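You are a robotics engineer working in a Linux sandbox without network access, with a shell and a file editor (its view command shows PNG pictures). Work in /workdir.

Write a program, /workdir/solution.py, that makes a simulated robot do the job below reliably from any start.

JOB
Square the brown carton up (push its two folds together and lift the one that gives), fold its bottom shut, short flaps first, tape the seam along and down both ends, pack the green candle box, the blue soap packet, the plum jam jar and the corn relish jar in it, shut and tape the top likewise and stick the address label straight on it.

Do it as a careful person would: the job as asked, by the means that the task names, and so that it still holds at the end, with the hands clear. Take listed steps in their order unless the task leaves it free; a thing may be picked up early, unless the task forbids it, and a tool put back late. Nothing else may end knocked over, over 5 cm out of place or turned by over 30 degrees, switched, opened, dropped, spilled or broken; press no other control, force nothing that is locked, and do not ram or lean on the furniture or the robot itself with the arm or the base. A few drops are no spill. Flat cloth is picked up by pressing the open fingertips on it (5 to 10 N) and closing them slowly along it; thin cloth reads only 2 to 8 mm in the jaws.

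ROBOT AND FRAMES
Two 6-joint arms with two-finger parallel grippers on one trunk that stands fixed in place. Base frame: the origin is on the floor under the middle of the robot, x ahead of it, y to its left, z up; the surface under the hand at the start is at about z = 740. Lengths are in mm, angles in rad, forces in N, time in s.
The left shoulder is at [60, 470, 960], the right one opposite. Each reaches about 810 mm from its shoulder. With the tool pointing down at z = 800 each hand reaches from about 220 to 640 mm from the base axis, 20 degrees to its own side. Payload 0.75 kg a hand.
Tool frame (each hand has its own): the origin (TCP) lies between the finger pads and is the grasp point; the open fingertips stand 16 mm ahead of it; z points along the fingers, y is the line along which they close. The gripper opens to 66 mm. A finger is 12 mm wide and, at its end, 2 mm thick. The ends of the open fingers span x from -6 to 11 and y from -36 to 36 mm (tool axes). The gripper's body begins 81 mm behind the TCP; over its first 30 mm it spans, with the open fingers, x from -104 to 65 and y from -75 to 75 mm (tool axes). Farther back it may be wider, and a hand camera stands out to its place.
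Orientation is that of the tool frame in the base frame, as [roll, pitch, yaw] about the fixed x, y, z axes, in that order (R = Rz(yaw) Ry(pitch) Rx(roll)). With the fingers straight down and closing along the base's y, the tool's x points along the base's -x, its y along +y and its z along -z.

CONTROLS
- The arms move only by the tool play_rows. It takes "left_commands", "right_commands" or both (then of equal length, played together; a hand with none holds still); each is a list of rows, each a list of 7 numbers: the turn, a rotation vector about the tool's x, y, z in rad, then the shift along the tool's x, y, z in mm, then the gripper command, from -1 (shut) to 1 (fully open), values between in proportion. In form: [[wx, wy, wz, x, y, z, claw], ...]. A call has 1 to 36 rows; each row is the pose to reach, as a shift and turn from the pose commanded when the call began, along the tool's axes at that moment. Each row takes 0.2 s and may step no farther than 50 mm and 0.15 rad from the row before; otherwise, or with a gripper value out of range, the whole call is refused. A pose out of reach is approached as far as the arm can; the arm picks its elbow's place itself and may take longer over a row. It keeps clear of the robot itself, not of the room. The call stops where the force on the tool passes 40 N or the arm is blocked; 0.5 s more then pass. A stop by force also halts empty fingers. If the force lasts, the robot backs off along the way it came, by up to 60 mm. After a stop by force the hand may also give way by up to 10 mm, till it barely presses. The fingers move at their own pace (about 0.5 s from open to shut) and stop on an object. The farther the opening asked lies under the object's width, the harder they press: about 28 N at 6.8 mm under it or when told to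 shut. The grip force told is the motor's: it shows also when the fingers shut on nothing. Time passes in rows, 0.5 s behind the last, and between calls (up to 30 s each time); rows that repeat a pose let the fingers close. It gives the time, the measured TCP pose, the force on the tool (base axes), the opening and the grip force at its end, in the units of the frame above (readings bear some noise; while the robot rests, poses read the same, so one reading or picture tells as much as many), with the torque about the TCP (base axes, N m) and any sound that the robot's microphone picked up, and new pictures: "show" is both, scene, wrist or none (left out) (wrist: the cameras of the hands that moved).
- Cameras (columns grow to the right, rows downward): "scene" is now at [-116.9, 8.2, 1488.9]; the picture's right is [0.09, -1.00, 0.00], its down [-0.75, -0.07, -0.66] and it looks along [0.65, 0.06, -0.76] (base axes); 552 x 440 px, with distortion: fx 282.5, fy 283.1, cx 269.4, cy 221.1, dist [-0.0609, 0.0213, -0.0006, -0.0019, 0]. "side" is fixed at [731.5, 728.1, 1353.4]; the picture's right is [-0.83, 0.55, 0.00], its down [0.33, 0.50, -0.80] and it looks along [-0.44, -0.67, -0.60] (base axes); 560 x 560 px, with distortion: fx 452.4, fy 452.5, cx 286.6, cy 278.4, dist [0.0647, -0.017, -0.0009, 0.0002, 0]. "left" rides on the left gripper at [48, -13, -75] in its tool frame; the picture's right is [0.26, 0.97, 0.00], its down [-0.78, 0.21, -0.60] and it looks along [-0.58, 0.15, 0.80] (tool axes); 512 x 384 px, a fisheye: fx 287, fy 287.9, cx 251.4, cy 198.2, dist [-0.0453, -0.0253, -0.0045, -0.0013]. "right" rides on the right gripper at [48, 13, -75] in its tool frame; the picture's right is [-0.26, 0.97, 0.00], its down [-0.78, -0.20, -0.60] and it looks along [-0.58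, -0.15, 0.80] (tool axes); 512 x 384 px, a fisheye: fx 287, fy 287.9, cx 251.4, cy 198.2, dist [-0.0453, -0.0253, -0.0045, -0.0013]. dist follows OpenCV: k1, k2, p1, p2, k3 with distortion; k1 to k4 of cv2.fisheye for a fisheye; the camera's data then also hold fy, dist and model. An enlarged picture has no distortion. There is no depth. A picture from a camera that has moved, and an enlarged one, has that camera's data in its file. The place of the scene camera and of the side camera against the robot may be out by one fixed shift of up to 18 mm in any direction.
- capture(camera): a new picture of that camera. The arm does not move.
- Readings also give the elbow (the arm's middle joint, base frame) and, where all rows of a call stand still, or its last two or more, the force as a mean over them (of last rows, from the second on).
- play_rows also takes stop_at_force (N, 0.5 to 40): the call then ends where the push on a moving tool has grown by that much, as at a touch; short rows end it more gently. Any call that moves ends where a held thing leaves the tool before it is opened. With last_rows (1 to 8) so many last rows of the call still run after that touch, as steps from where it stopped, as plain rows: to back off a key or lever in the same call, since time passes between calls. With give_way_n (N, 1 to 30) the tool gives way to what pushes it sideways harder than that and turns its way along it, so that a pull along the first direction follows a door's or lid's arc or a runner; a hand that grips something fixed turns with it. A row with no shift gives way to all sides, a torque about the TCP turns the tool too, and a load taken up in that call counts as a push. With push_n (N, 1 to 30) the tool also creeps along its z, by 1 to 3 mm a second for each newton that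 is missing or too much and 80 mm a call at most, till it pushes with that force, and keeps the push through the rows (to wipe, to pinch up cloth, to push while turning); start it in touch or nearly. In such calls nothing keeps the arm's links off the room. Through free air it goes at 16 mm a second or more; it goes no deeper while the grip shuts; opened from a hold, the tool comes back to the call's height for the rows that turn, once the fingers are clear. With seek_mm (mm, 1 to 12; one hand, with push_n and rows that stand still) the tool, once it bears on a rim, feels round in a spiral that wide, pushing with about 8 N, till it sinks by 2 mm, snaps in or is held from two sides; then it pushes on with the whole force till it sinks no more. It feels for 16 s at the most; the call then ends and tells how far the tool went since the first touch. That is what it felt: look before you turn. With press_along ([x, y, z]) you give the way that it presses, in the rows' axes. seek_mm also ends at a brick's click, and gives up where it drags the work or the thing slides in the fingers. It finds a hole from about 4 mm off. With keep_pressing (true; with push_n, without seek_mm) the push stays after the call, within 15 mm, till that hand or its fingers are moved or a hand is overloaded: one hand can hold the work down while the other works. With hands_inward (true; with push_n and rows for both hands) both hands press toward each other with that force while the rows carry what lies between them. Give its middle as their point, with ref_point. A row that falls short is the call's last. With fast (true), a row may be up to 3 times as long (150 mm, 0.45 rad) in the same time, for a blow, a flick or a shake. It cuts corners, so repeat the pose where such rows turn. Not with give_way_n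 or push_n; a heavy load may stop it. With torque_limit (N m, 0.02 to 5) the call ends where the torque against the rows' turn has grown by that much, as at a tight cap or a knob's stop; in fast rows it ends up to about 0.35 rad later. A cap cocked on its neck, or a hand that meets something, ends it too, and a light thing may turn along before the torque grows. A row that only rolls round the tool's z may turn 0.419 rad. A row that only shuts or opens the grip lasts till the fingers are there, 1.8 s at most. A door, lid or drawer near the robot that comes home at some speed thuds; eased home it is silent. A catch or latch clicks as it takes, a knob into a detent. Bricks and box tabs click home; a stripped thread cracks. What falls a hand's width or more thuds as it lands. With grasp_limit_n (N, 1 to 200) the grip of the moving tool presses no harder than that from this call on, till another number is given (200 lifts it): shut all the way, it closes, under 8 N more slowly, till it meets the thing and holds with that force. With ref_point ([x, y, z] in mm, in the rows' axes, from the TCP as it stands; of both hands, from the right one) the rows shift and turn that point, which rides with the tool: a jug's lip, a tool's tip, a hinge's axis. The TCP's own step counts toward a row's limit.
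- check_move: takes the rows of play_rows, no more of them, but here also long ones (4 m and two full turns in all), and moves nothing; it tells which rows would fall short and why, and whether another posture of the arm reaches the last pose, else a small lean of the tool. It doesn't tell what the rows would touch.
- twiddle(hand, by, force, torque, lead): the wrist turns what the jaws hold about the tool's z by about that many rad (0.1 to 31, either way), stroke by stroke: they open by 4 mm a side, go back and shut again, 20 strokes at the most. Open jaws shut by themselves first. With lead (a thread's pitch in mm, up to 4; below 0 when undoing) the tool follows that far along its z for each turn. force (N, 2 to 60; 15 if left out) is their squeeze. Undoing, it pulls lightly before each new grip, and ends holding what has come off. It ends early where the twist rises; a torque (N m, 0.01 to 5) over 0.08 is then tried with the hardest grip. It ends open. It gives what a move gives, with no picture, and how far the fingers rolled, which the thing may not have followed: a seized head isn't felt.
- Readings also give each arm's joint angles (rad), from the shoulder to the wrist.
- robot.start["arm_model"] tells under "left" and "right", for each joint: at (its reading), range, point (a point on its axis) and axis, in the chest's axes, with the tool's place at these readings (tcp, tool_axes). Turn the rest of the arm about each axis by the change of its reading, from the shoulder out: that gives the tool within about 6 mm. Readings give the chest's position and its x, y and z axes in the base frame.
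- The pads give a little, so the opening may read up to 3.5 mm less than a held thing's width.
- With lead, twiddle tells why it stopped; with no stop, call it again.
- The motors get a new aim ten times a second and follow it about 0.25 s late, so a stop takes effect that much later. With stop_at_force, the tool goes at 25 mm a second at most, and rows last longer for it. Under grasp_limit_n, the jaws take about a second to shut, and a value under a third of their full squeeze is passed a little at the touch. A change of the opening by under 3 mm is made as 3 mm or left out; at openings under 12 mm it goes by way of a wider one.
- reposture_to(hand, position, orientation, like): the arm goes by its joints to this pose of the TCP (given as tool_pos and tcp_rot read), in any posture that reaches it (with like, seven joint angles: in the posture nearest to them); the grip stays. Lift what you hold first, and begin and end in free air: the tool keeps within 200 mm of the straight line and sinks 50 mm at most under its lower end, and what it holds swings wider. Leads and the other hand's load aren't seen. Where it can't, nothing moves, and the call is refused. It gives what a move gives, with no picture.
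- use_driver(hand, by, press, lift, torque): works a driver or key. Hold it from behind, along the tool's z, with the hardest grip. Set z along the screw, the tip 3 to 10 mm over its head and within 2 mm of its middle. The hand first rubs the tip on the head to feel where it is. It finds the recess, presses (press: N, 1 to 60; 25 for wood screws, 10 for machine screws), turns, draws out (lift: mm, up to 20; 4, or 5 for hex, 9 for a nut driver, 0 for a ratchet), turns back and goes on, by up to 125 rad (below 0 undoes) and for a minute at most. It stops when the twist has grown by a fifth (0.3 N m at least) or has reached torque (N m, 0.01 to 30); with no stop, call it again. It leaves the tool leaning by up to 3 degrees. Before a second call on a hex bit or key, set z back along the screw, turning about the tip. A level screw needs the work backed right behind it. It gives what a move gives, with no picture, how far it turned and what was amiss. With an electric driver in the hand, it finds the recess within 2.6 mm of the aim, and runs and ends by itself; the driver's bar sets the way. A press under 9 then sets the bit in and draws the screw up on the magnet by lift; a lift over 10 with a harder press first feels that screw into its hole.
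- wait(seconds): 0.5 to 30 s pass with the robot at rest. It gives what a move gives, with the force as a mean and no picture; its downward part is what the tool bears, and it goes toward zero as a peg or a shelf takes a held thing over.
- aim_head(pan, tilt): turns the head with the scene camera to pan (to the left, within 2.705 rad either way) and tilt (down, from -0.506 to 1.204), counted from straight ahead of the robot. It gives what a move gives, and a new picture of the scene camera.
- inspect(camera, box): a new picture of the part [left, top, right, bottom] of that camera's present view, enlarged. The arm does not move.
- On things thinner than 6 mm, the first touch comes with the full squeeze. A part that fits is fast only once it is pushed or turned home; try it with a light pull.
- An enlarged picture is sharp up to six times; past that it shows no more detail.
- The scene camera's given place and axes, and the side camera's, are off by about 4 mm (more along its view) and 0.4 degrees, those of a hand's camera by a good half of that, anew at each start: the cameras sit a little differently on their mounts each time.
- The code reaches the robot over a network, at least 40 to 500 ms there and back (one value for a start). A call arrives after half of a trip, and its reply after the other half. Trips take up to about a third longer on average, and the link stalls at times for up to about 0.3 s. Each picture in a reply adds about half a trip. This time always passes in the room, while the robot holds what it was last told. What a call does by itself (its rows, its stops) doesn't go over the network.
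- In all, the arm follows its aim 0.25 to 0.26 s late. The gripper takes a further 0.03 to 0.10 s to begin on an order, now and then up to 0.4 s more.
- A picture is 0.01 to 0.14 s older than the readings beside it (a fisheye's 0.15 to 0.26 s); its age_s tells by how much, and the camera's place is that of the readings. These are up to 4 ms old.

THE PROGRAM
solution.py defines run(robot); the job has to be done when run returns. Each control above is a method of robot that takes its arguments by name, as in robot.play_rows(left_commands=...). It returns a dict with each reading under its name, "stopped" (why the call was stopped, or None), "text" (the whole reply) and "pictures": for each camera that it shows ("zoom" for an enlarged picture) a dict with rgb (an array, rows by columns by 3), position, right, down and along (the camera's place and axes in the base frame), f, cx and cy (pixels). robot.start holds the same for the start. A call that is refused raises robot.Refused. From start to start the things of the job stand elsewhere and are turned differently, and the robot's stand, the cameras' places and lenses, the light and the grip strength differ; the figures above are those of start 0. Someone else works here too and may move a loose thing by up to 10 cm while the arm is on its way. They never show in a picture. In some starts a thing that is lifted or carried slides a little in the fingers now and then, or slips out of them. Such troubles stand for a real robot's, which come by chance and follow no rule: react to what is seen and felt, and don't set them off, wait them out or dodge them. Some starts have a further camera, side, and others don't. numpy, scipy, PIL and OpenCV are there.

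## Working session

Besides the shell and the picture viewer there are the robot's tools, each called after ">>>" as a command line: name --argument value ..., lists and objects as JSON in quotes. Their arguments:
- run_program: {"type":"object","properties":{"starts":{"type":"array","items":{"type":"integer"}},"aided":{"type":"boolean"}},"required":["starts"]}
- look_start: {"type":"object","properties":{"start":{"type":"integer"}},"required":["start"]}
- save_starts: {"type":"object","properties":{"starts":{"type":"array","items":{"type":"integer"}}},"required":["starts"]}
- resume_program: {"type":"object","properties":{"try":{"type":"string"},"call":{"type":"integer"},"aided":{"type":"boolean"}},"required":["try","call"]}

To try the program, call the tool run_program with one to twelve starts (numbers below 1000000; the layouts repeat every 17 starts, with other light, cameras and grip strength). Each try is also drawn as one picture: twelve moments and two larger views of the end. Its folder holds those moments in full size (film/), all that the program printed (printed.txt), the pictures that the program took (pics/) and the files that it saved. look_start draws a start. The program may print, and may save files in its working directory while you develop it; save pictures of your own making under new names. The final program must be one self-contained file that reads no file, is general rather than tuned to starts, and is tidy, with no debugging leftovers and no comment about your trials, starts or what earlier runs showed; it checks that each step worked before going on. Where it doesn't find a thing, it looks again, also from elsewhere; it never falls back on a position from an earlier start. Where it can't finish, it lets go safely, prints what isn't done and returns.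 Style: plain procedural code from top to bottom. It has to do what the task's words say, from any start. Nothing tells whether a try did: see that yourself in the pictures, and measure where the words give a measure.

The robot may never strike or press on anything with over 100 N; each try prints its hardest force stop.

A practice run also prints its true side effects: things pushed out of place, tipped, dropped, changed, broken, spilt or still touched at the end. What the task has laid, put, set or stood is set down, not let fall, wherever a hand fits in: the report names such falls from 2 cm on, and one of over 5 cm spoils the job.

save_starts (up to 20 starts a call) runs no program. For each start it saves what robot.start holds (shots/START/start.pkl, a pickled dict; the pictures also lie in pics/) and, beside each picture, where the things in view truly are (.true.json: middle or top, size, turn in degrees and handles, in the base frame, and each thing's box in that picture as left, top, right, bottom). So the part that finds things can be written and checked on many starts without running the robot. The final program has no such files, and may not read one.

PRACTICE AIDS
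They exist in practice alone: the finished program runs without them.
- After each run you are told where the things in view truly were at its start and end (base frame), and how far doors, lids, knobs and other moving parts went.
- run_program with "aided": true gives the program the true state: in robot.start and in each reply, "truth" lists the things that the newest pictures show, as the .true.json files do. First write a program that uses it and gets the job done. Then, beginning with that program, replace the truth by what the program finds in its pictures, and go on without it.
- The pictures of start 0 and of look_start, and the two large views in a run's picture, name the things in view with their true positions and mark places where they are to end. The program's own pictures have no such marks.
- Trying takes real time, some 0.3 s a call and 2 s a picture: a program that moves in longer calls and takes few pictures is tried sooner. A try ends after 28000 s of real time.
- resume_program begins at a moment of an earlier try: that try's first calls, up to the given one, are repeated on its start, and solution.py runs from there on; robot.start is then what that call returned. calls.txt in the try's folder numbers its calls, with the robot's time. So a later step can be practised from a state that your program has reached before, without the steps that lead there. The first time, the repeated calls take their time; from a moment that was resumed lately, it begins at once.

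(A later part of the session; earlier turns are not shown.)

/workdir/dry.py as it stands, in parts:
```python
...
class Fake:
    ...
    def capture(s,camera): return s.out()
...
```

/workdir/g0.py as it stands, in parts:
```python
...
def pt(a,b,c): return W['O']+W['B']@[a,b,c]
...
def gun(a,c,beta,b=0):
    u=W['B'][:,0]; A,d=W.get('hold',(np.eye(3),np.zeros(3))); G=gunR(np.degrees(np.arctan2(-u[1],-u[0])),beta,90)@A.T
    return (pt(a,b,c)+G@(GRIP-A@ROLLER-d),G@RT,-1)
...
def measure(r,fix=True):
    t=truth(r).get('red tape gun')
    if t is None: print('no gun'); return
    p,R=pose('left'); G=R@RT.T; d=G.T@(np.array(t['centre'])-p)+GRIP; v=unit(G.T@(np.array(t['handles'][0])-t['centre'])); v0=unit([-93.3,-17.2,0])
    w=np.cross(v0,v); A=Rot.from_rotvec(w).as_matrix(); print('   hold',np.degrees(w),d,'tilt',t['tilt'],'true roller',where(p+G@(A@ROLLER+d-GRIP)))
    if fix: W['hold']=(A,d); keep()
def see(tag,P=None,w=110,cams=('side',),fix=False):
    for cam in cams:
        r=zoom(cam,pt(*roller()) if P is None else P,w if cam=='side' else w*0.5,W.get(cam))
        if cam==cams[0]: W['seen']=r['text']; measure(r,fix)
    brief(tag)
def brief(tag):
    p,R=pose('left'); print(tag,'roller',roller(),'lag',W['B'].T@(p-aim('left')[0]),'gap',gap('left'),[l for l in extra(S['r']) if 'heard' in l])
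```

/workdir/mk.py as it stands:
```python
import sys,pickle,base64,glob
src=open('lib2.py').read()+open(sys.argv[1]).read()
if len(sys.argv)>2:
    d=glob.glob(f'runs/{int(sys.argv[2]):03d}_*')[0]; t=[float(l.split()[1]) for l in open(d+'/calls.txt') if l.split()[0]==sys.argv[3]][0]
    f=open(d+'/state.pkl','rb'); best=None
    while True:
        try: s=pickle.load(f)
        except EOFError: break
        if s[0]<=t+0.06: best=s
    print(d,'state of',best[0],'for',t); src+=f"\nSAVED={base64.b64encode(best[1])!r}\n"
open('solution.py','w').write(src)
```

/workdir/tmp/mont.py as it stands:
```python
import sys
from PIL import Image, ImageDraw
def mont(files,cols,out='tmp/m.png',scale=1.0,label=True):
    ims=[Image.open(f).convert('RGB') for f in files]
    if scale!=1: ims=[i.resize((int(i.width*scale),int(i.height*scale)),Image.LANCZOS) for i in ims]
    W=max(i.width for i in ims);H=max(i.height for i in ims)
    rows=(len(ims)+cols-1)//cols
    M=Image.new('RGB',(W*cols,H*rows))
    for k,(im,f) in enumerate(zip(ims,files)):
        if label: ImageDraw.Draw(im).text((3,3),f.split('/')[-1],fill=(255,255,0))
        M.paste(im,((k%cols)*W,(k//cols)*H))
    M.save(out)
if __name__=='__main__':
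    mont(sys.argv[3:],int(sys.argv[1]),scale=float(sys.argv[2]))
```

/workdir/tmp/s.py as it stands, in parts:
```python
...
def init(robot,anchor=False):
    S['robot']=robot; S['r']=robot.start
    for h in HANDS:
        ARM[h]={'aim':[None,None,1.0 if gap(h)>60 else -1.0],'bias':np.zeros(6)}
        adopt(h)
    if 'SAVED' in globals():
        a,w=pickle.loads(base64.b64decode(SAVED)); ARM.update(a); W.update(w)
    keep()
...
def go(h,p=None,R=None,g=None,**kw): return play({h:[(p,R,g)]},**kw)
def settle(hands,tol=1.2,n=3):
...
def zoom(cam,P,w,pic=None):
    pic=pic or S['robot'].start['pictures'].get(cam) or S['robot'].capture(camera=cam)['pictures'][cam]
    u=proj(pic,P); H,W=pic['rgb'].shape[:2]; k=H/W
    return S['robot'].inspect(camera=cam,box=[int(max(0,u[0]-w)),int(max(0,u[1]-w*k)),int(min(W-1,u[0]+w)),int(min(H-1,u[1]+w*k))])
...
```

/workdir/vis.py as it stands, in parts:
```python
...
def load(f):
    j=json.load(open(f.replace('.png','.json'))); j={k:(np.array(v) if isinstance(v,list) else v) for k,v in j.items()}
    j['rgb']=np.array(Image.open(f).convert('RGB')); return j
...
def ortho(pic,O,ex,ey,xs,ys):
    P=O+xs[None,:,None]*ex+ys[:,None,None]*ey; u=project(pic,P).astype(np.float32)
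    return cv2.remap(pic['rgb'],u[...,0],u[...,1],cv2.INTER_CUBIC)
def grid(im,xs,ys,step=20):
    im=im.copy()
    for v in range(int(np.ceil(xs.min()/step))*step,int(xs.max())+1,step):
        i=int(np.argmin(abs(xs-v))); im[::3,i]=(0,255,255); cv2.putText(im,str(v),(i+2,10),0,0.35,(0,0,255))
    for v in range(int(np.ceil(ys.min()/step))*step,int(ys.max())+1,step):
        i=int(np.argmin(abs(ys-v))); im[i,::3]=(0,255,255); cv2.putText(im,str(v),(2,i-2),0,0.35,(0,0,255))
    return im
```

>>> resume_program --try "058_start3" --call 170 --aided true

```text
start 3: the program ran to its end; ended at 341 s after 28 calls; force stops 0; side effects: farm carton back bottom is still touched; farm carton front bottom is still touched; farm tape gun is still touched; picture: runs/059_start3/film.png
truly, at the start (base frame, mm): brown carton middle [415.0, 5.0, 742.0], turned -90.0 degrees; green candle box middle [415.0, 325.0, 760.0], turned 98.0 degrees; brown carton inside top [370.0, 5.0, 828.0], turned -90.0 degrees; blue soap packet middle [410.0, 198.0, 755.0], turned -4.0 degrees; plum jam jar middle [311.0, 368.0, 773.0], turned 159.0 degrees; corn relish jar middle [305.0, 205.0, 773.0], turned -90.0 degrees; address label middle [495.0, -400.0, 815.0], turned -90.0 degrees; red tape gun middle [550.0, 306.0, 769.0], turned -82.0 degrees; brown carton front bottom flap middle [321.0, 5.0, 742.0], turned to 0.0 degrees (shut 90.0, open 0.0); brown carton left bottom flap middle [325.0, 40.0, 749.0], turned to 0.0 degrees (shut 90.0, open 0.0); brown carton back bottom flap middle [321.0, -165.0, 752.0], turned to 0.0 degrees (shut 90.0, open 0.0); brown carton left wall middle [415.0, 40.0, 749.0], turned to 2.0 degrees (shut 90.0, open 0.0); brown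 carton back wall middle [415.0, -165.0, 752.0], turned to 178.0 degrees (shut 90.0, open 0.0); brown carton left top flap middle [505.0, 40.0, 749.0], turned to 0.0 degrees (shut 90.0, open 0.0); brown carton front top flap middle [509.0, 5.0, 742.0], turned to 0.0 degrees (shut 90.0, open 0.0); brown carton back top flap middle [509.0, -165.0, 752.0], turned to 0.0 degrees (shut 90.0, open 0.0)
truly, at the end (base frame, mm): brown carton middle [258.0, -2.0, 876.0], turned -133.0 degrees; green candle box middle [412.0, 327.0, 760.0], turned 96.0 degrees; brown carton inside top [322.0, -61.0, 921.0], turned -133.0 degrees; blue soap packet middle [458.0, 271.0, 755.0], turned 53.0 degrees; plum jam jar middle [311.0, 368.0, 773.0], turned 159.0 degrees; corn relish jar middle [305.0, 205.0, 773.0], turned -90.0 degrees; address label middle [495.0, -400.0, 815.0], turned -90.0 degrees; brown carton right bottom flap middle [267.0, -122.0, 922.0], turned to 91.7 degrees (shut 90.0, open 0.0); brown carton back bottom flap middle [349.0, -96.0, 927.0], turned to 90.3 degrees (shut 90.0, open 0.0); brown carton front bottom flap middle [290.0, -31.0, 927.0], turned to 90.3 degrees (shut 90.0, open 0.0); red tape gun middle [438.0, 67.0, 1021.0], turned -130.0 degrees; brown carton back wall middle [381.0, -125.0, 876.0], turned to 92.3 degrees (shut 90.0, open 0.0); brown carton right wall middle [236.0, -153.0, 876.0], turned to 87.7 degrees (shut 90.0, open 0.0); brown carton left bottom flap middle [372.0, -5.0, 922.0], turned to 91.4 degrees (shut 90.0, open 0.0); brown carton left wall middle [403.0, 25.0, 876.0], turned to 87.7 degrees (shut 90.0, open 0.0); brown carton right top flap middle [236.0, -152.0, 787.0], turned to -0.0 degrees (shut 90.0, open 0.0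)
truly, parts that move: brown carton front bottom flap turns from 90 (shut) to 0 (open) degrees: 0 at the start, 0 to 90.3 on the way, 90.3 at the end; brown carton left bottom flap turns from 90 (shut) to 0 (open) degrees: 0 at the start, 0 to 91.4 on the way, 91.4 at the end; brown carton back bottom flap turns from 90 (shut) to 0 (open) degrees: 0 at the start, 0 to 90.3 on the way, 90.3 at the end; brown carton left wall turns from 90 (shut) to 0 (open) degrees: 2 at the start, 2 to 87.7 on the way, 87.7 at the end; brown carton back wall turns from 90 (shut) to 0 (open) degrees: 178 at the start, 92.3 to 178 on the way, 92.3 at the end; brown carton left top flap turns from 90 (shut) to 0 (open) degrees: 0 at the start, 0 to 0 on the way, 0 at the end; brown carton front top flap turns from 90 (shut) to 0 (open) degrees: 0 at the start, 0 to 0 on the way, 0 at the end; brown carton back top flap turns from 90 (shut) to 0 (open) degrees: 0 at the start, 0 to 0 on the way, 0 at the end
 TRUTH c=[257.0, -1.0, 876.0] yaw=-133.0 tilt=90 z=[826.0, 927.0]  bbf=90 bw=92 fbf=90 lbf=91 lw=88 rbf=92 rtf=-0 rw=88
   hold [  1.9 -10.   -3.1] [7.5 5.5 7.8] tilt 90 true roller [105.7  -2.6  14. ]
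now roller [105.7  -2.6  14. ] lag [-1.7  0.4  7.6] gap 21.8 []
   hold [  1.9 -10.2  -3.5] [8.3 4.8 7.9] tilt 90 true roller [113.8  -1.1  13.1]
(118, 7, 42) roller [113.3  -1.5  14.5] lag [-1.8 -0.   4.9] gap 21.8 []
   hold [ 1.8 -9.7 -3.9] [8.7 4.6 7.5] tilt 89 true roller [133.6  -1.5   7.5]
(134, 7, 42) roller [132.2  -0.4   9.9] lag [-1.1  0.   2.3] gap 21.8 []
   hold [ 1.8 -9.9 -4. ] [8.  4.5 7.7] tilt 89 true roller [150.4  -0.3   7.2]
(150, 7, 42) roller [148.3  -0.1   9.3] lag [-1.4 -0.3  2.1] gap 21.8 []
   hold [  1.8 -10.   -3.6] [7.9 5.  7.6] tilt 89 true roller [151.9  -0.4  -4.8]
(150, -6, 42) roller [150.7  -0.2  -3.6] lag [ 0.  -0.2  3. ] gap 21.8 []
   hold [  1.8 -10.   -4.8] [8.3 3.6 7.5] tilt 89 true roller [138.8  -0.1  -9.8]
(128, -6, 42) roller [134.4   0.1  -5.9] lag [4.3 1.1 1.9] gap 21.8 []
   hold [  2.  -10.7  -5.8] [8.7 3.1 8.5] tilt 89 true roller [140.3   0.9 -34.1]
(128, -30, 42) roller [133.7  -1.6 -28.5] lag [3.  0.6 3.9] gap 22.2 []
   hold [  2.  -10.7  -5.4] [8.3 3.  8.4] tilt 89 true roller [139.1  -0.6 -57.6]
(128, -55, 42) roller [133.   -3.2 -52.5] lag [ 2.5 -0.8  4.6] gap 22.2 []
   hold [  1.9 -10.3  -5.4] [7.6 4.6 8.6] tilt 89 true roller [139.9  -0.7 -56.5]
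(128, -55, 52) roller [133.9  -2.4 -54.1] lag [ 3.5 -1.1  2.4] gap 22.2 ['heard: snap']
   hold [  2.  -10.6  -6.3] [5.1 4.8 9.1] tilt 90 true roller [147.9  -0.7 -49.3]
(128, -55, 62) roller [138.3  -4.3 -49.9] lag [ 7.9 -0.6  5.9] gap 22.6 []
   hold [  2.1 -11.2  -8.4] [ 3.8  3.8 10.5] tilt 90 true roller [157.2   0.9 -42.4]
(128, -55, 72) roller [141.2  -6.3 -45.9] lag [10.1 -0.7  9.6] gap 23.0 []
   hold [ 1.6 -8.6 -8.5] [5.2 3.7 7.4] tilt 90 true roller [165.7  -2.7 -49.7]
(150, -55, 72) roller [149.3  -0.5 -52.2] lag [-0.4 -0.8  2.7] gap 22.6 []
   hold [ 1.5 -8.2 -7.6] [6.  4.6 6.9] tilt 90 true roller [191.4  -4.  -54.9]
(180, -55, 72) roller [178.4   0.2 -56.9] lag [-1.  -1.7 -2. ] gap 22.6 []
```

```bash
cd /workdir && cat runs/059_start3/printed.txt | cut -c1-200; python3 tmp/mont.py 4 0.6 $(ls runs/059_start3/pics/*zoom.png | tail -12)
```

```text
 TRUTH c=[257.0, -1.0, 876.0] yaw=-133.0 tilt=90 z=[826.0, 927.0]  bbf=90 bw=92 fbf=90 lbf=91 lw=88 rbf=92 rtf=-0 rw=88
   hold [  1.9 -10.   -3.1] [7.5 5.5 7.8] tilt 90 true roller [105.7  -2.6  14. ]
now roller [105.7  -2.6  14. ] lag [-1.7  0.4  7.6] gap 21.8 []
   hold [  1.9 -10.2  -3.5] [8.3 4.8 7.9] tilt 90 true roller [113.8  -1.1  13.1]
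(118, 7, 42) roller [113.3  -1.5  14.5] lag [-1.8 -0.   4.9] gap 21.8 []
   hold [ 1.8 -9.7 -3.9] [8.7 4.6 7.5] tilt 89 true roller [133.6  -1.5   7.5]
(134, 7, 42) roller [132.2  -0.4   9.9] lag [-1.1  0.   2.3] gap 21.8 []
   hold [ 1.8 -9.9 -4. ] [8.  4.5 7.7] tilt 89 true roller [150.4  -0.3   7.2]
(150, 7, 42) roller [148.3  -0.1   9.3] lag [-1.4 -0.3  2.1] gap 21.8 []
   hold [  1.8 -10.   -3.6] [7.9 5.  7.6] tilt 89 true roller [151.9  -0.4  -4.8]
(150, -6, 42) roller [150.7  -0.2  -3.6] lag [ 0.  -0.2  3. ] gap 21.8 []
   hold [  1.8 -10.   -4.8] [8.3 3.6 7.5] tilt 89 true roller [138.8  -0.1  -9.8]
(128, -6, 42) roller [134.4   0.1  -5.9] lag [4.3 1.1 1.9] gap 21.8 []
   hold [  2.  -10.7  -5.8] [8.7 3.1 8.5] tilt 89 true roller [140.3   0.9 -34.1]
(128, -30, 42) roller [133.7  -1.6 -28.5] lag [3.  0.6 3.9] gap 22.2 []
   hold [  2.  -10.7  -5.4] [8.3 3.  8.4] tilt 89 true roller [139.1  -0.6 -57.6]
(128, -55, 42) roller [133.   -3.2 -52.5] lag [ 2.5 -0.8  4.6] gap 22.2 []
   hold [  1.9 -10.3  -5.4] [7.6 4.6 8.6] tilt 89 true roller [139.9  -0.7 -56.5]
(128, -55, 52) roller [133.9  -2.4 -54.1] lag [ 3.5 -1.1  2.4] gap 22.2 ['heard: snap']
   hold [  2.  -10.6  -6.3] [5.1 4.8 9.1] tilt 90 true roller [147.9  -0.7 -49.3]
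(128, -55, 62) roller [138.3  -4.3 -49.9] lag [ 7.9 -0.6  5.9] gap 22.6 []
   hold [  2.1 -11.2  -8.4] [ 3.8  3.8 10.5] tilt 90 true roller [157.2   0.9 -42.4]
(128, -55, 72) roller [141.2  -6.3 -45.9] lag [10.1 -0.7  9.6] gap 23.0 []
   hold [ 1.6 -8.6 -8.5] [5.2 3.7 7.4] tilt 90 true roller [165.7  -2.7 -49.7]
(150, -55, 72) roller [149.3  -0.5 -52.2] lag [-0.4 -0.8  2.7] gap 22.6 []
   hold [ 1.5 -8.2 -7.6] [6.  4.6 6.9] tilt 90 true roller [191.4  -4.  -54.9]
(180, -55, 72) roller [178.4   0.2 -56.9] lag [-1.  -1.7 -2. ] gap 22.6 []
```

View /workdir/tmp/m.png

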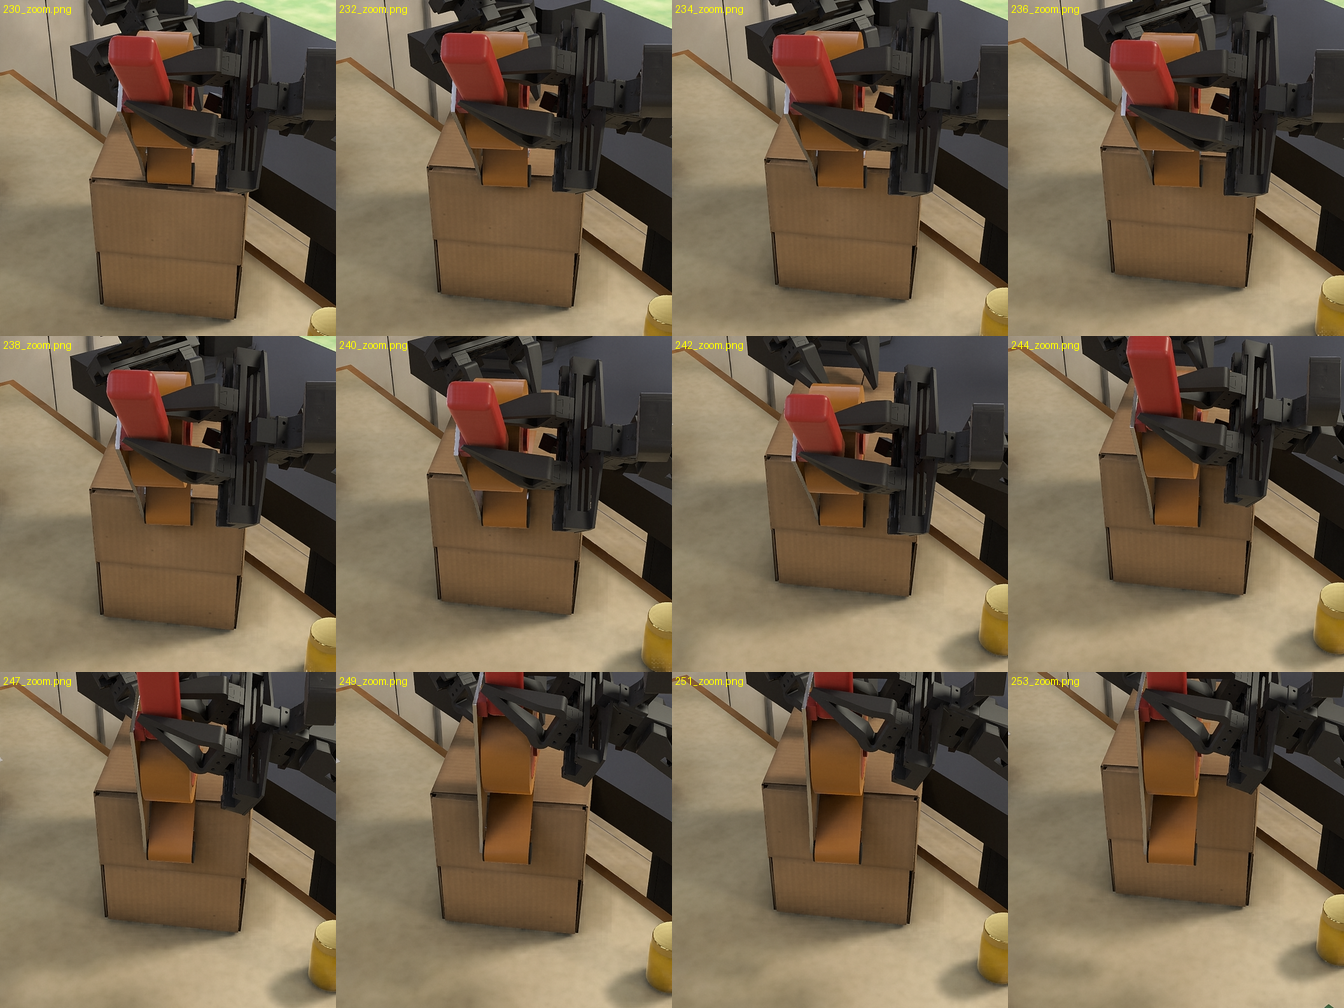

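```bash
cd /workdir && tail -1 runs/059_start3/calls.txt; cat g0.py > g5.py; cat >> g5.py <<'EOF'

def run(robot):
    init(robot); h='left'; W['side']=robot.capture(camera='side')['pictures']['side']; W['scene']=robot.capture(camera='scene')['pictures']['scene']
    def view():
        go(h,*gun(190,-20,70,90),step=15); zoom('side',pt(100,0,0),70,W['side'])
    view()
    go(h,*gun(160,-20,35),step=15)
    for k in ((140,-10,35),(130,-10,35),(120,-10,35),(120,-30,35),(120,-55,35),(120,-75,35),(150,-75,35)):
        go(h,*gun(*k),step=5); brief(str(k))
    view()
EOF
python3 mk.py g5.py 59 198
```

```text
198 341.0 s inspect
runs/059_start3 state of 340.9 for 341.0
```

>>> resume_program --try "059_start3" --call 198 --aided true

```text
start 3: the program ran to its end; ended at 360 s after 14 calls; force stops 0; side effects: farm carton back bottom is still touched; farm carton front bottom is still touched; farm tape gun is still touched; picture: runs/060_start3/film.png
truly, at the start (base frame, mm): brown carton middle [415.0, 5.0, 742.0], turned -90.0 degrees; green candle box middle [415.0, 325.0, 760.0], turned 98.0 degrees; brown carton inside top [370.0, 5.0, 828.0], turned -90.0 degrees; blue soap packet middle [410.0, 198.0, 755.0], turned -4.0 degrees; plum jam jar middle [311.0, 368.0, 773.0], turned 159.0 degrees; corn relish jar middle [305.0, 205.0, 773.0], turned -90.0 degrees; address label middle [495.0, -400.0, 815.0], turned -90.0 degrees; red tape gun middle [550.0, 306.0, 769.0], turned -82.0 degrees; brown carton front bottom flap middle [321.0, 5.0, 742.0], turned to 0.0 degrees (shut 90.0, open 0.0); brown carton left bottom flap middle [325.0, 40.0, 749.0], turned to 0.0 degrees (shut 90.0, open 0.0); brown carton back bottom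 flap middle [321.0, -165.0, 752.0], turned to 0.0 degrees (shut 90.0, open 0.0); brown carton left wall middle [415.0, 40.0, 749.0], turned to 2.0 degrees (shut 90.0, open 0.0); brown carton back wall middle [415.0, -165.0, 752.0], turned to 178.0 degrees (shut 90.0, open 0.0); brown carton left top flap middle [505.0, 40.0, 749.0], turned to 0.0 degrees (shut 90.0, open 0.0); brown carton front top flap middle [509.0, 5.0, 742.0], turned to 0.0 degrees (shut 90.0, open 0.0); brown carton back top flap middle [509.0, -165.0, 752.0], turned to 0.0 degrees (shut 90.0, open 0.0)
truly, at the end (base frame, mm): brown carton middle [258.0, -2.0, 876.0], turned -133.0 degrees; green candle box middle [412.0, 327.0, 760.0], turned 96.0 degrees; brown carton inside top [322.0, -61.0, 921.0], turned -133.0 degrees; blue soap packet middle [458.0, 271.0, 755.0], turned 53.0 degrees; plum jam jar middle [311.0, 368.0, 773.0], turned 159.0 degrees; corn relish jar middle [305.0, 205.0, 773.0], turned -90.0 degrees; address label middle [495.0, -400.0, 815.0], turned -90.0 degrees; brown carton right bottom flap middle [267.0, -122.0, 922.0], turned to 91.7 degrees (shut 90.0, open 0.0); brown carton back bottom flap middle [349.0, -96.0, 927.0], turned to 90.3 degrees (shut 90.0, open 0.0); brown carton front bottom flap middle [290.0, -31.0, 927.0], turned to 90.3 degrees (shut 90.0, open 0.0); red tape gun middle [384.0, 138.0, 1056.0], turned -130.0 degrees; brown carton back wall middle [381.0, -125.0, 876.0], turned to 92.3 degrees (shut 90.0, open 0.0); brown carton right wall middle [236.0, -153.0, 876.0], turned to 87.7 degrees (shut 90.0, open 0.0); brown carton left bottom flap middle [372.0, -5.0, 922.0], turned to 91.4 degrees (shut 90.0, open 0.0); brown carton left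 wall middle [403.0, 25.0, 876.0], turned to 87.7 degrees (shut 90.0, open 0.0); brown carton right top flap middle [236.0, -152.0, 787.0], turned to -0.0 degrees (shut 90.0, open 0.0)
truly, parts that move: brown carton front bottom flap turns from 90 (shut) to 0 (open) degrees: 0 at the start, 0 to 90.3 on the way, 90.3 at the end; brown carton left bottom flap turns from 90 (shut) to 0 (open) degrees: 0 at the start, 0 to 91.4 on the way, 91.4 at the end; brown carton back bottom flap turns from 90 (shut) to 0 (open) degrees: 0 at the start, 0 to 90.3 on the way, 90.3 at the end; brown carton left wall turns from 90 (shut) to 0 (open) degrees: 2 at the start, 2 to 87.7 on the way, 87.7 at the end; brown carton back wall turns from 90 (shut) to 0 (open) degrees: 178 at the start, 92.3 to 178 on the way, 92.3 at the end; brown carton left top flap turns from 90 (shut) to 0 (open) degrees: 0 at the start, 0 to 0 on the way, 0 at the end; brown carton front top flap turns from 90 (shut) to 0 (open) degrees: 0 at the start, 0 to 0 on the way, 0 at the end; brown carton back top flap turns from 90 (shut) to 0 (open) degrees: 0 at the start, 0 to 0 on the way, 0 at the end
(140, -10, 35) roller [138.9  -0.1 -11. ] lag [-1.  -1.4 -1.2] gap 22.6 []
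(130, -10, 35) roller [129.4  -1.3  -9.3] lag [-0.7 -1.2  0.9] gap 22.6 []
(120, -10, 35) roller [127.3  -1.8 -11. ] lag [5.  0.  1.6] gap 22.6 []
(120, -30, 35) roller [125.7  -1.1 -29.8] lag [3.2 0.7 3. ] gap 23.0 []
(120, -55, 35) roller [125.9  -1.2 -55.6] lag [3.  0.4 2.6] gap 23.0 []
(120, -75, 35) roller [125.3  -0.6 -75.3] lag [ 2.4 -0.1  2.9] gap 23.0 []
(150, -75, 35) roller [149.4  -0.1 -75.4] lag [-0.9 -1.  -0. ] gap 23.0 []
```

```bash
cd /workdir && python3 tmp/mont.py 2 1 $(ls runs/060_start3/pics/*zoom.png | tail -2)
```

```text
(no output)
```

View /workdir/tmp/m.png

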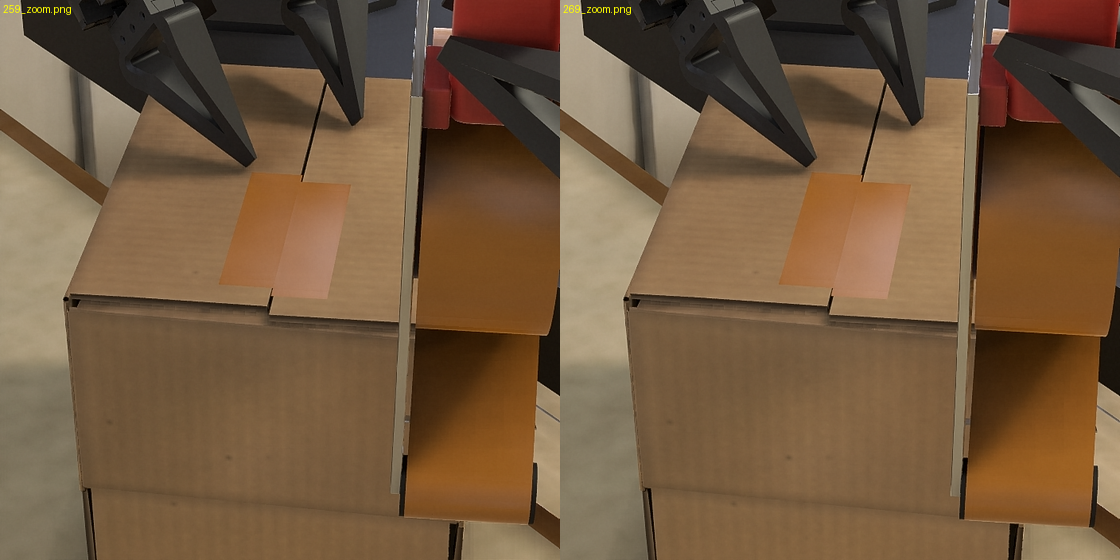

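```bash
cd /workdir; tail -1 runs/060_start3/calls.txt; cat g0.py > g5.py; cat >> g5.py <<'EOF'

def run(robot):
    init(robot); h='left'; W['side']=robot.capture(camera='side')['pictures']['side']; W['scene']=robot.capture(camera='scene')['pictures']['scene']
    def view():
        go(h,*gun(190,-20,70,90),step=15); zoom('side',pt(100,0,0),70,W['side'])
    go(h,*gun(140,40,50),step=15); go(h,*gun(105,25,50),step=15); settle([h]); see('over',fix=True)
    for k in ((105,12,50),(105,8,50),(105,4,50),(105,0,50),(105,-4,50),(118,-2,50),(135,4,45),(155,0,35),(155,-10,10)):
        go(h,*gun(*k),step=5); brief(str(k))
    see('wall',fix=True)
    for k in [(a,-12,10) for a in (140,135,130,125,120,115)]+[(115,c,10) for c in (-22,-32,-42,-52,-62,-72,-82)]:
        go(h,*gun(*k),step=5); brief(str(k))
    see('down')
    for k in ((125,-70,25),(128,-70,35),(128,-70,45),(128,-70,55),(160,-70,55)):
        go(h,*gun(*k),step=5); brief(str(k))
    view()
EOF
python3 mk.py g5.py 60 212; sed -e "s/if t is None: print('no gun'); return/return/" solution.py > tmp/s.py; python3 dry.py 3 tmp/s.py | cut -c1-200 | tail -2
```

```text
212 359.4 s inspect
runs/060_start3 state of 359.2 for 359.4
(160, -70, 55) roller [160.1  -0.3 -69.2] lag [0.2 0.  0.8] gap 0.0 []
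DRY done 38 calls 46.6 s
```

>>> resume_program --try "060_start3" --call 212 --aided true

```text
start 3: the program ran to its end; ended at 408 s after 37 calls; force stops 0; side effects: farm carton is still touched; farm carton back bottom is still touched; farm carton front bottom is still touched; farm tape gun is still touched; picture: runs/061_start3/film.png
truly, at the start (base frame, mm): brown carton middle [415.0, 5.0, 742.0], turned -90.0 degrees; green candle box middle [415.0, 325.0, 760.0], turned 98.0 degrees; brown carton inside top [370.0, 5.0, 828.0], turned -90.0 degrees; blue soap packet middle [410.0, 198.0, 755.0], turned -4.0 degrees; plum jam jar middle [311.0, 368.0, 773.0], turned 159.0 degrees; corn relish jar middle [305.0, 205.0, 773.0], turned -90.0 degrees; address label middle [495.0, -400.0, 815.0], turned -90.0 degrees; red tape gun middle [550.0, 306.0, 769.0], turned -82.0 degrees; brown carton front bottom flap middle [321.0, 5.0, 742.0], turned to 0.0 degrees (shut 90.0, open 0.0); brown carton left bottom flap middle [325.0, 40.0, 749.0], turned to 0.0 degrees (shut 90.0, open 0.0); brown carton back bottom flap middle [321.0, -165.0, 752.0], turned to 0.0 degrees (shut 90.0, open 0.0); brown carton left wall middle [415.0, 40.0, 749.0], turned to 2.0 degrees (shut 90.0, open 0.0); brown carton back wall middle [415.0, -165.0, 752.0], turned to 178.0 degrees (shut 90.0, open 0.0); brown carton left top flap middle [505.0, 40.0, 749.0], turned to 0.0 degrees (shut 90.0, open 0.0); brown carton front top flap middle [509.0, 5.0, 742.0], turned to 0.0 degrees (shut 90.0, open 0.0); brown carton back top flap middle [509.0, -165.0, 752.0], turned to 0.0 degrees (shut 90.0, open 0.0)
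truly, at the end (base frame, mm): brown carton middle [256.0, -3.0, 876.0], turned -132.0 degrees; green candle box middle [412.0, 327.0, 760.0], turned 96.0 degrees; brown carton inside top [320.0, -61.0, 921.0], turned -132.0 degrees; blue soap packet middle [458.0, 271.0, 755.0], turned 53.0 degrees; plum jam jar middle [311.0, 368.0, 773.0], turned 159.0 degrees; corn relish jar middle [305.0, 205.0, 773.0], turned -90.0 degrees; address label middle [495.0, -400.0, 815.0], turned -90.0 degrees; brown carton right bottom flap middle [266.0, -123.0, 922.0], turned to 91.7 degrees (shut 90.0, open 0.0); brown carton back bottom flap middle [348.0, -95.0, 927.0], turned to 90.3 degrees (shut 90.0, open 0.0); brown carton front bottom flap middle [288.0, -32.0, 927.0], turned to 90.3 degrees (shut 90.0, open 0.0); red tape gun middle [379.0, 136.0, 1059.0], turned -127.0 degrees; brown carton back wall middle [380.0, -125.0, 876.0], turned to 92.3 degrees (shut 90.0, open 0.0); brown carton right wall middle [236.0, -154.0, 876.0], turned to 87.7 degrees (shut 90.0, open 0.0); brown carton left bottom flap middle [370.0, -4.0, 922.0], turned to 91.4 degrees (shut 90.0, open 0.0); brown carton left wall middle [400.0, 26.0, 876.0], turned to 87.7 degrees (shut 90.0, open 0.0); brown carton right top flap middle [236.0, -154.0, 787.0], turned to -0.0 degrees (shut 90.0, open 0.0)
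truly, parts that move: brown carton front bottom flap turns from 90 (shut) to 0 (open) degrees: 0 at the start, 0 to 90.3 on the way, 90.3 at the end; brown carton left bottom flap turns from 90 (shut) to 0 (open) degrees: 0 at the start, 0 to 91.4 on the way, 91.4 at the end; brown carton back bottom flap turns from 90 (shut) to 0 (open) degrees: 0 at the start, 0 to 90.3 on the way, 90.3 at the end; brown carton left wall turns from 90 (shut) to 0 (open) degrees: 2 at the start, 2 to 87.7 on the way, 87.7 at the end; brown carton back wall turns from 90 (shut) to 0 (open) degrees: 178 at the start, 92.3 to 178 on the way, 92.3 at the end; brown carton left top flap turns from 90 (shut) to 0 (open) degrees: 0 at the start, 0 to 0 on the way, 0 at the end; brown carton front top flap turns from 90 (shut) to 0 (open) degrees: 0 at the start, 0 to 0 on the way, 0 at the end; brown carton back top flap turns from 90 (shut) to 0 (open) degrees: 0 at the start, 0 to 0 on the way, 0 at the end
  hold [ 1.5 -8.4 -9.3] [8.3 0.5 6.8] tilt 90 true roller [124.   -3.7  15.7]
over roller [124.   -3.7  15.7] lag [ 0.1 -0.1 -0.4] gap 23.0 []
(105, 12, 50) roller [104.9  -1.8  14.9] lag [ 1.6 -0.9  1.8] gap 23.0 []
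(105, 8, 50) roller [105.5  -2.7  12.3] lag [ 2.2 -0.3  3.2] gap 22.6 []
(105, 4, 50) roller [106.   -2.4   8.5] lag [2.8 0.4 3.3] gap 22.2 []
(105, 0, 50) roller [105.4  -3.    5.1] lag [ 2.3 -0.3  3.8] gap 21.8 []
(105, -4, 50) roller [103.8  -3.8   3.6] lag [ 2.3 -0.   5.2] gap 21.8 ['heard: rip']
(118, -2, 50) roller [113.6  -1.4   3.2] lag [-0.8 -0.3  2.7] gap 21.8 []
(135, 4, 45) roller [135.   -0.7   3. ] lag [ 0.1 -0.5 -1.1] gap 21.8 []
(155, 0, 35) roller [155.6   1.   -1.7] lag [ 0.6 -0.  -1.6] gap 21.8 []
(155, -10, 10) roller [154.3  -0.7 -11.7] lag [-0.8 -1.6 -1.7] gap 21.8 []
   hold [ 1.6 -8.9 -3.1] [10.3 -2.   5.2] tilt 87 true roller [145.3  -1.9   0.4]
wall roller [145.3  -1.9   0.4] lag [-0.8 -1.6 -1.7] gap 21.8 []
(140, -12, 10) roller [138.9  -0.9 -15.5] lag [-0.9 -1.2 -4.2] gap 21.8 []
(135, -12, 10) roller [137.2  -1.6 -15. ] lag [ 2.2 -1.1 -3. ] gap 21.8 ['heard: snap, rip']
(130, -12, 10) roller [136.8  -2.5 -16.4] lag [ 6.5  0.1 -3.6] gap 21.8 []
(125, -12, 10) roller [135.3  -2.7 -17.3] lag [ 9.7  0.7 -3.8] gap 21.8 ['heard: rip']
(120, -12, 10) roller [131.5  -3.  -18.3] lag [10.6  0.8 -3.9] gap 22.2 []
(115, -12, 10) roller [127.1  -2.9 -18.9] lag [11.   1.1 -4.1] gap 23.0 []
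(115, -22, 10) roller [126.   -3.3 -24.5] lag [9.5 1.  1.5] gap 23.4 ['heard: rip']
(115, -32, 10) roller [125.6  -3.  -36. ] lag [9.1 1.1 0. ] gap 23.4 []
(115, -42, 10) roller [124.5  -1.9 -47.2] lag [ 7.9  0.6 -0.9] gap 23.8 []
(115, -52, 10) roller [124.4  -3.3 -55.3] lag [ 7.9 -0.6  0.7] gap 23.8 []
(115, -62, 10) roller [124.6  -4.3 -64.9] lag [ 8.1 -1.7  1.1] gap 23.8 []
(115, -72, 10) roller [124.5  -4.1 -75.1] lag [ 8.  -1.   1.1] gap 23.8 []
(115, -82, 10) roller [124.   -3.  -84.9] lag [ 7.5 -0.3  1.3] gap 23.8 []
   hold [  2.2 -11.9 -10.1] [10.  -8.2  8.3] tilt 88 true roller [ 135.     7.8 -106. ]
down roller [124.   -3.  -84.9] lag [ 7.5 -0.3  1.3] gap 23.8 []
(125, -70, 25) roller [123.6   1.  -75.5] lag [-1.2 -0.8 -5.8] gap 23.8 []
(128, -70, 35) roller [127.2   0.1 -74.4] lag [-0.4 -0.7 -4.9] gap 23.8 []
(128, -70, 45) roller [128.9  -1.1 -73.4] lag [ 1.4 -1.1 -3.7] gap 23.8 []
(128, -70, 55) roller [137.9  -4.  -69.1] lag [ 8.7 -1.4  1.4] gap 23.8 []
(160, -70, 55) roller [158.9   0.2 -73.7] lag [-0.1 -1.3 -4.3] gap 23.4 []
```

```bash
cd /workdir && python3 tmp/mont.py 2 0.8 $(ls runs/061_start3/pics/*zoom.png | tail -2)
```

```text
(no output)
```

View /workdir/tmp/m.png

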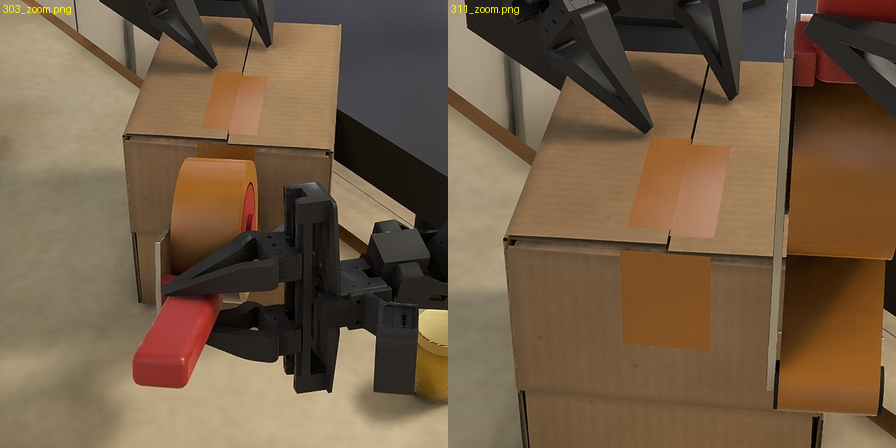

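```bash
cd /workdir && cat vis.py | head -50; cat runs/061_start3/pics/311_zoom.json
```

```text
import numpy as np, cv2, json
from PIL import Image
def load(f):
    j=json.load(open(f.replace('.png','.json'))); j={k:(np.array(v) if isinstance(v,list) else v) for k,v in j.items()}
    j['rgb']=np.array(Image.open(f).convert('RGB')); return j
def project(pic,P):
    d=np.asarray(P,float)-pic['position']; x,y,z=d@pic['right'],d@pic['down'],d@pic['along']
    k=pic.get('dist'); fy=pic.get('fy',pic['f'])
    if pic.get('model')=='fisheye':
        r=np.hypot(x,y)+1e-9; t=np.arctan2(r,z); s=t*(1+k[0]*t**2+k[1]*t**4+k[2]*t**6+k[3]*t**8)/r; a,b=x*s,y*s
    else:
        z=np.maximum(z,1e-3); a,b=x/z,y/z
        if k is not None:
            r=a*a+b*b; s=1+k[0]*r+k[1]*r*r+k[4]*r**3
            a,b=a*s+2*k[2]*a*b+k[3]*(r+2*a*a),b*s+k[2]*(r+2*b*b)+2*k[3]*a*b
    return np.stack([pic['cx']+pic['f']*a,pic['cy']+fy*b],-1)
def ortho(pic,O,ex,ey,xs,ys):
    P=O+xs[None,:,None]*ex+ys[:,None,None]*ey; u=project(pic,P).astype(np.float32)
    return cv2.remap(pic['rgb'],u[...,0],u[...,1],cv2.INTER_CUBIC)
def grid(im,xs,ys,step=20):
    im=im.copy()
    for v in range(int(np.ceil(xs.min()/step))*step,int(xs.max())+1,step):
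        i=int(np.argmin(abs(xs-v))); im[::3,i]=(0,255,255); cv2.putText(im,str(v),(i+2,10),0,0.35,(0,0,255))
    for v in range(int(np.ceil(ys.min()/step))*step,int(ys.max())+1,step):
        i=int(np.argmin(abs(ys-v))); im[i,::3]=(0,255,255); cv2.putText(im,str(v),(2,i-2),0,0.35,(0,0,255))
    return im
{"position": [801.1, 595.6, 1355.6], "right": [-0.803, 0.596, 0.0], "down": [0.364, 0.4904, -0.7918], "along": [-0.4719, -0.6358, -0.6107], "f": 1917.9, "cx": 314.3, "cy": 508.4, "age_s": 0.018}
```

```bash
cd /workdir && cat > tmp/o.py <<'EOF'
import sys; sys.path.insert(0,'/workdir')
from vis import *
p=load(sys.argv[1]); C=np.array([318,-64,929.]); u=np.array([164,180,0.]); u/=np.linalg.norm(u); Z=np.array([0,0,1.]); n=np.cross(Z,u)
xs=np.arange(-150,150,.4); ys=np.arange(-100,100,.4)
a=grid(ortho(p,C,u,n,xs,ys),xs,ys); zs=np.arange(-20,110,.4); b=grid(ortho(p,C+124*u,n,-Z,ys,zs),ys,zs)
im=np.zeros((500,1250,3),np.uint8); im[:,:750]=a; im[:b.shape[0],750:]=b; Image.fromarray(im).save('/workdir/tmp/m.png')
EOF
python3 tmp/o.py runs/061_start3/pics/311_zoom.png
```

```text
(no output)
```

View /workdir/tmp/m.png

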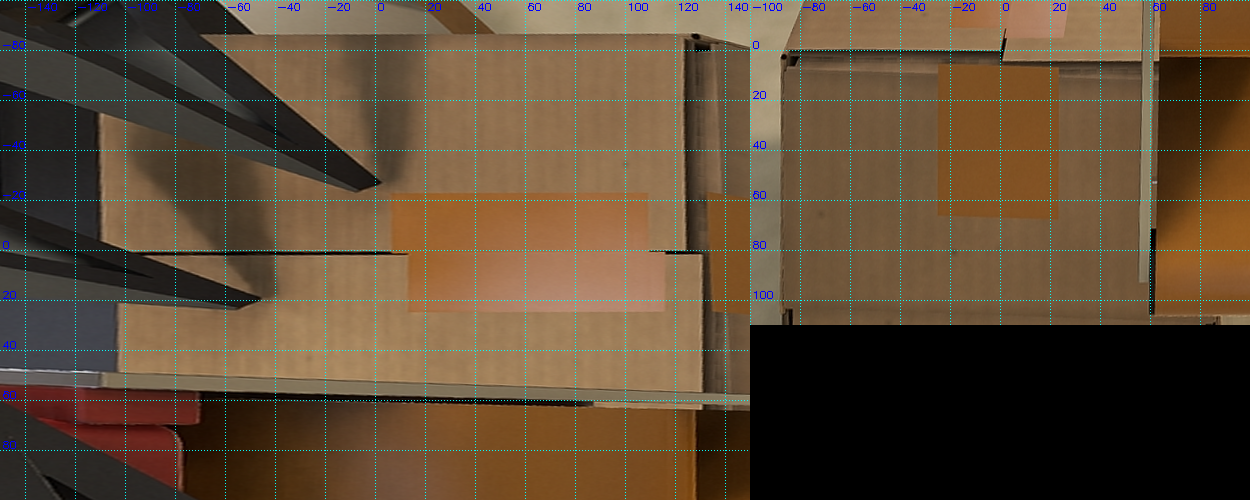

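```bash
cd /workdir
cat tmp/lay.py; python3 tmp/lay.py | cut -c1-220; cat tmp/plan.py | head -30
```

```text
import json,glob,numpy as np
def things(n):
    T={}
    for f in glob.glob(f'/workdir/shots/{n}/pics/*.true.json'):
        for t in json.load(open(f))['things']: T[t['name']]=t
    return T
if __name__=='__main__':
  for n in range(17):
    T=things(n); c=np.array(T['brown carton']['centre']); y=np.radians(T['brown carton']['yaw']); u=-np.array([np.cos(y),np.sin(y),0]); a=np.cross(u,[0,0,1])
    s=f"{n:2d} c=({c[0]:.0f},{c[1]:.0f}) {np.degrees(y)+90:+.0f} L=({(c+120*u)[0]:.0f},{(c+120*u)[1]:.0f}) R=({(c-290*u)[0]:.0f},{(c-290*u)[1]:.0f})"
    for k,m in (('green candle box','cb'),('blue soap packet','so'),('plum jam jar','pl'),('corn relish jar','co'),('red tape gun','gun'),('address label','lab')):
        if k in T:
            p=np.array(T[k]['centre']); s+=f" {m}({p[0]:.0f},{p[1]:.0f}"+(f",{T[k]['yaw']:.0f})" if m in('cb','so','gun','lab') else ')')
    print(s, 'side' if glob.glob(f'/workdir/shots/{n}/pics/*side.png') else '')
 0 c=(330,102) +5 L=(320,222) R=(355,-187) cb(404,404,-83) so(418,279,7) pl(293,464) co(319,370) gun(596,426,-77) lab(419,-360,-74) side
 1 c=(415,105) +0 L=(415,225) R=(415,-185) cb(333,484,-99) so(410,298,-4) pl(335,375) co(324,295) gun(550,406,-82) lab(495,-300,-90) side
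 2 c=(426,11) +4 L=(418,131) R=(446,-278) cb(463,357,-48) so(468,209,14) pl(332,316) co(377,233) gun(609,350,-82) lab(472,-403,-129) side
 3 c=(415,5) +0 L=(415,125) R=(415,-285) cb(415,325,98) so(410,198,-4) pl(311,368) co(305,205) gun(550,306,-82) lab(495,-400,-90) side
 4 c=(339,39) +13 L=(312,156) R=(404,-244) cb(309,364,-99) so(314,245,4) pl(228,348) co(223,235) lab(408,-361,-88) side
 5 c=(315,105) +0 L=(315,225) R=(315,-185) cb(301,426,119) so(302,311,-111) pl(205,405) co(205,305) gun(450,406,-82) lab(395,-300,-90) side
 6 c=(306,-20) -3 L=(312,100) R=(291,-310) cb(287,407,162) so(327,176,84) pl(253,296) co(242,206) gun(498,318,-81) lab(434,-411,-126) side
 7 c=(403,64) +0 L=(403,184) R=(403,-226) cb(413,453,-109) so(441,319,-40) pl(288,420) co(305,323) gun(586,428,-95) lab(471,-297,-98) side
 8 c=(447,-31) +22 L=(402,80) R=(556,-300) cb(499,329,-92) so(513,203,61) pl(382,314) co(398,206) gun(654,310,-82) lab(656,-368,-80) side
 9 c=(466,-82) -19 L=(505,31) R=(372,-356) cb(473,333,-102) so(472,110,-12) pl(369,322) co(360,135) lab(574,-412,-79) side
10 c=(458,-57) -3 L=(464,63) R=(443,-347) cb(422,253,-20) so(459,398,127) pl(347,357) co(340,148) gun(620,272,-94) lab(463,-422,-121) side
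11 c=(322,52) +10 L=(301,170) R=(372,-234) cb(359,437,-92) so(363,340,-1) pl(282,440) co(273,312) gun(517,445,-100) lab(407,-308,-123) side
12 c=(393,115) +1 L=(391,235) R=(398,-175) cb(403,466,85) so(370,341,16) pl(307,489) co(279,276) gun(551,402,-88) lab(428,-322,-59) side
13 c=(468,83) -19 L=(507,196) R=(374,-191) cb(461,463,-77) so(373,302,78) pl(478,327) co(337,486) lab(430,-314,-68) side
14 c=(348,-29) +12 L=(323,88) R=(408,-313) cb(390,375,84) so(288,239,179) pl(315,392) co(335,171) lab(536,-420,-112) side
15 c=(345,48) +15 L=(314,164) R=(420,-232) cb(300,455,-8) so(450,298,-113) pl(313,335) co(274,252) gun(586,379,-81) lab(401,-343,-126) side
16 c=(359,124) +2 L=(355,244) R=(369,-166) cb(450,439,-88) so(396,326,16) pl(299,486) co(288,373) lab(448,-246,-77) side
import sys; sys.path.insert(0,'/workdir/tmp')
from lay import *; import cv2
ims=[]
for n in range(17):
    im=np.full((330,480,3),255,np.uint8); T=things(n)
    def px(p): return (int(240-p[1]*0.4),int(330-(p[0]-50)*0.4))
    def rect(c,l,w,yaw,col):
        y=np.radians(yaw); e=np.array([np.cos(y),np.sin(y)]); f=np.array([-e[1],e[0]])
        cv2.polylines(im,[np.array([px(np.array(c[:2])+i*l/2*e+j*w/2*f) for i,j in((1,1),(1,-1),(-1,-1),(-1,1))])],True,col,1)
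    c=np.array(T['brown carton']['centre']); yw=T['brown carton']['yaw']; y=np.radians(yw); u=-np.array([np.cos(y),np.sin(y),0])
    rect(c-85*u,410,271,yw,(0,80,160)); rect(c-85*u,410,101,yw,(0,80,160))
    for k,col in (('green candle box',(0,140,0)),('blue soap packet',(255,0,0)),('red tape gun',(0,0,255)),('address label',(0,0,0))):
        if k in T: t=T[k]; rect(t['centre'],*t['size'][:2],t['yaw'],col)
    t=T['address label']; y=np.radians(t['yaw']+90); rect(np.array(t['centre'])+26*np.array([np.cos(y),np.sin(y),0]),120,118,t['yaw'],(90,90,90))
    for k in ('plum jam jar','corn relish jar'): cv2.circle(im,px(T[k]['centre']),10,(128,0,128))
    cv2.line(im,px((172,600)),px((172,-600)),(0,0,0)); cv2.circle(im,px((60,470)),4,(0,0,0)); cv2.circle(im,px((60,-470)),4,(0,0,0))
    cv2.line(im,px((c[0]+258,200)),px((c[0]+258,-200)),(180,180,180))
    cv2.putText(im,str(n),(5,20),0,0.7,(0,0,0)); cv2.rectangle(im,(0,0),(479,329),(0,0,0)); ims.append(im)
ims+=[np.full_like(ims[0],255)]*3
cv2.imwrite('/workdir/tmp/m.png',np.vstack([np.hstack(ims[i:i+4]) for i in range(0,20,4)]))
```

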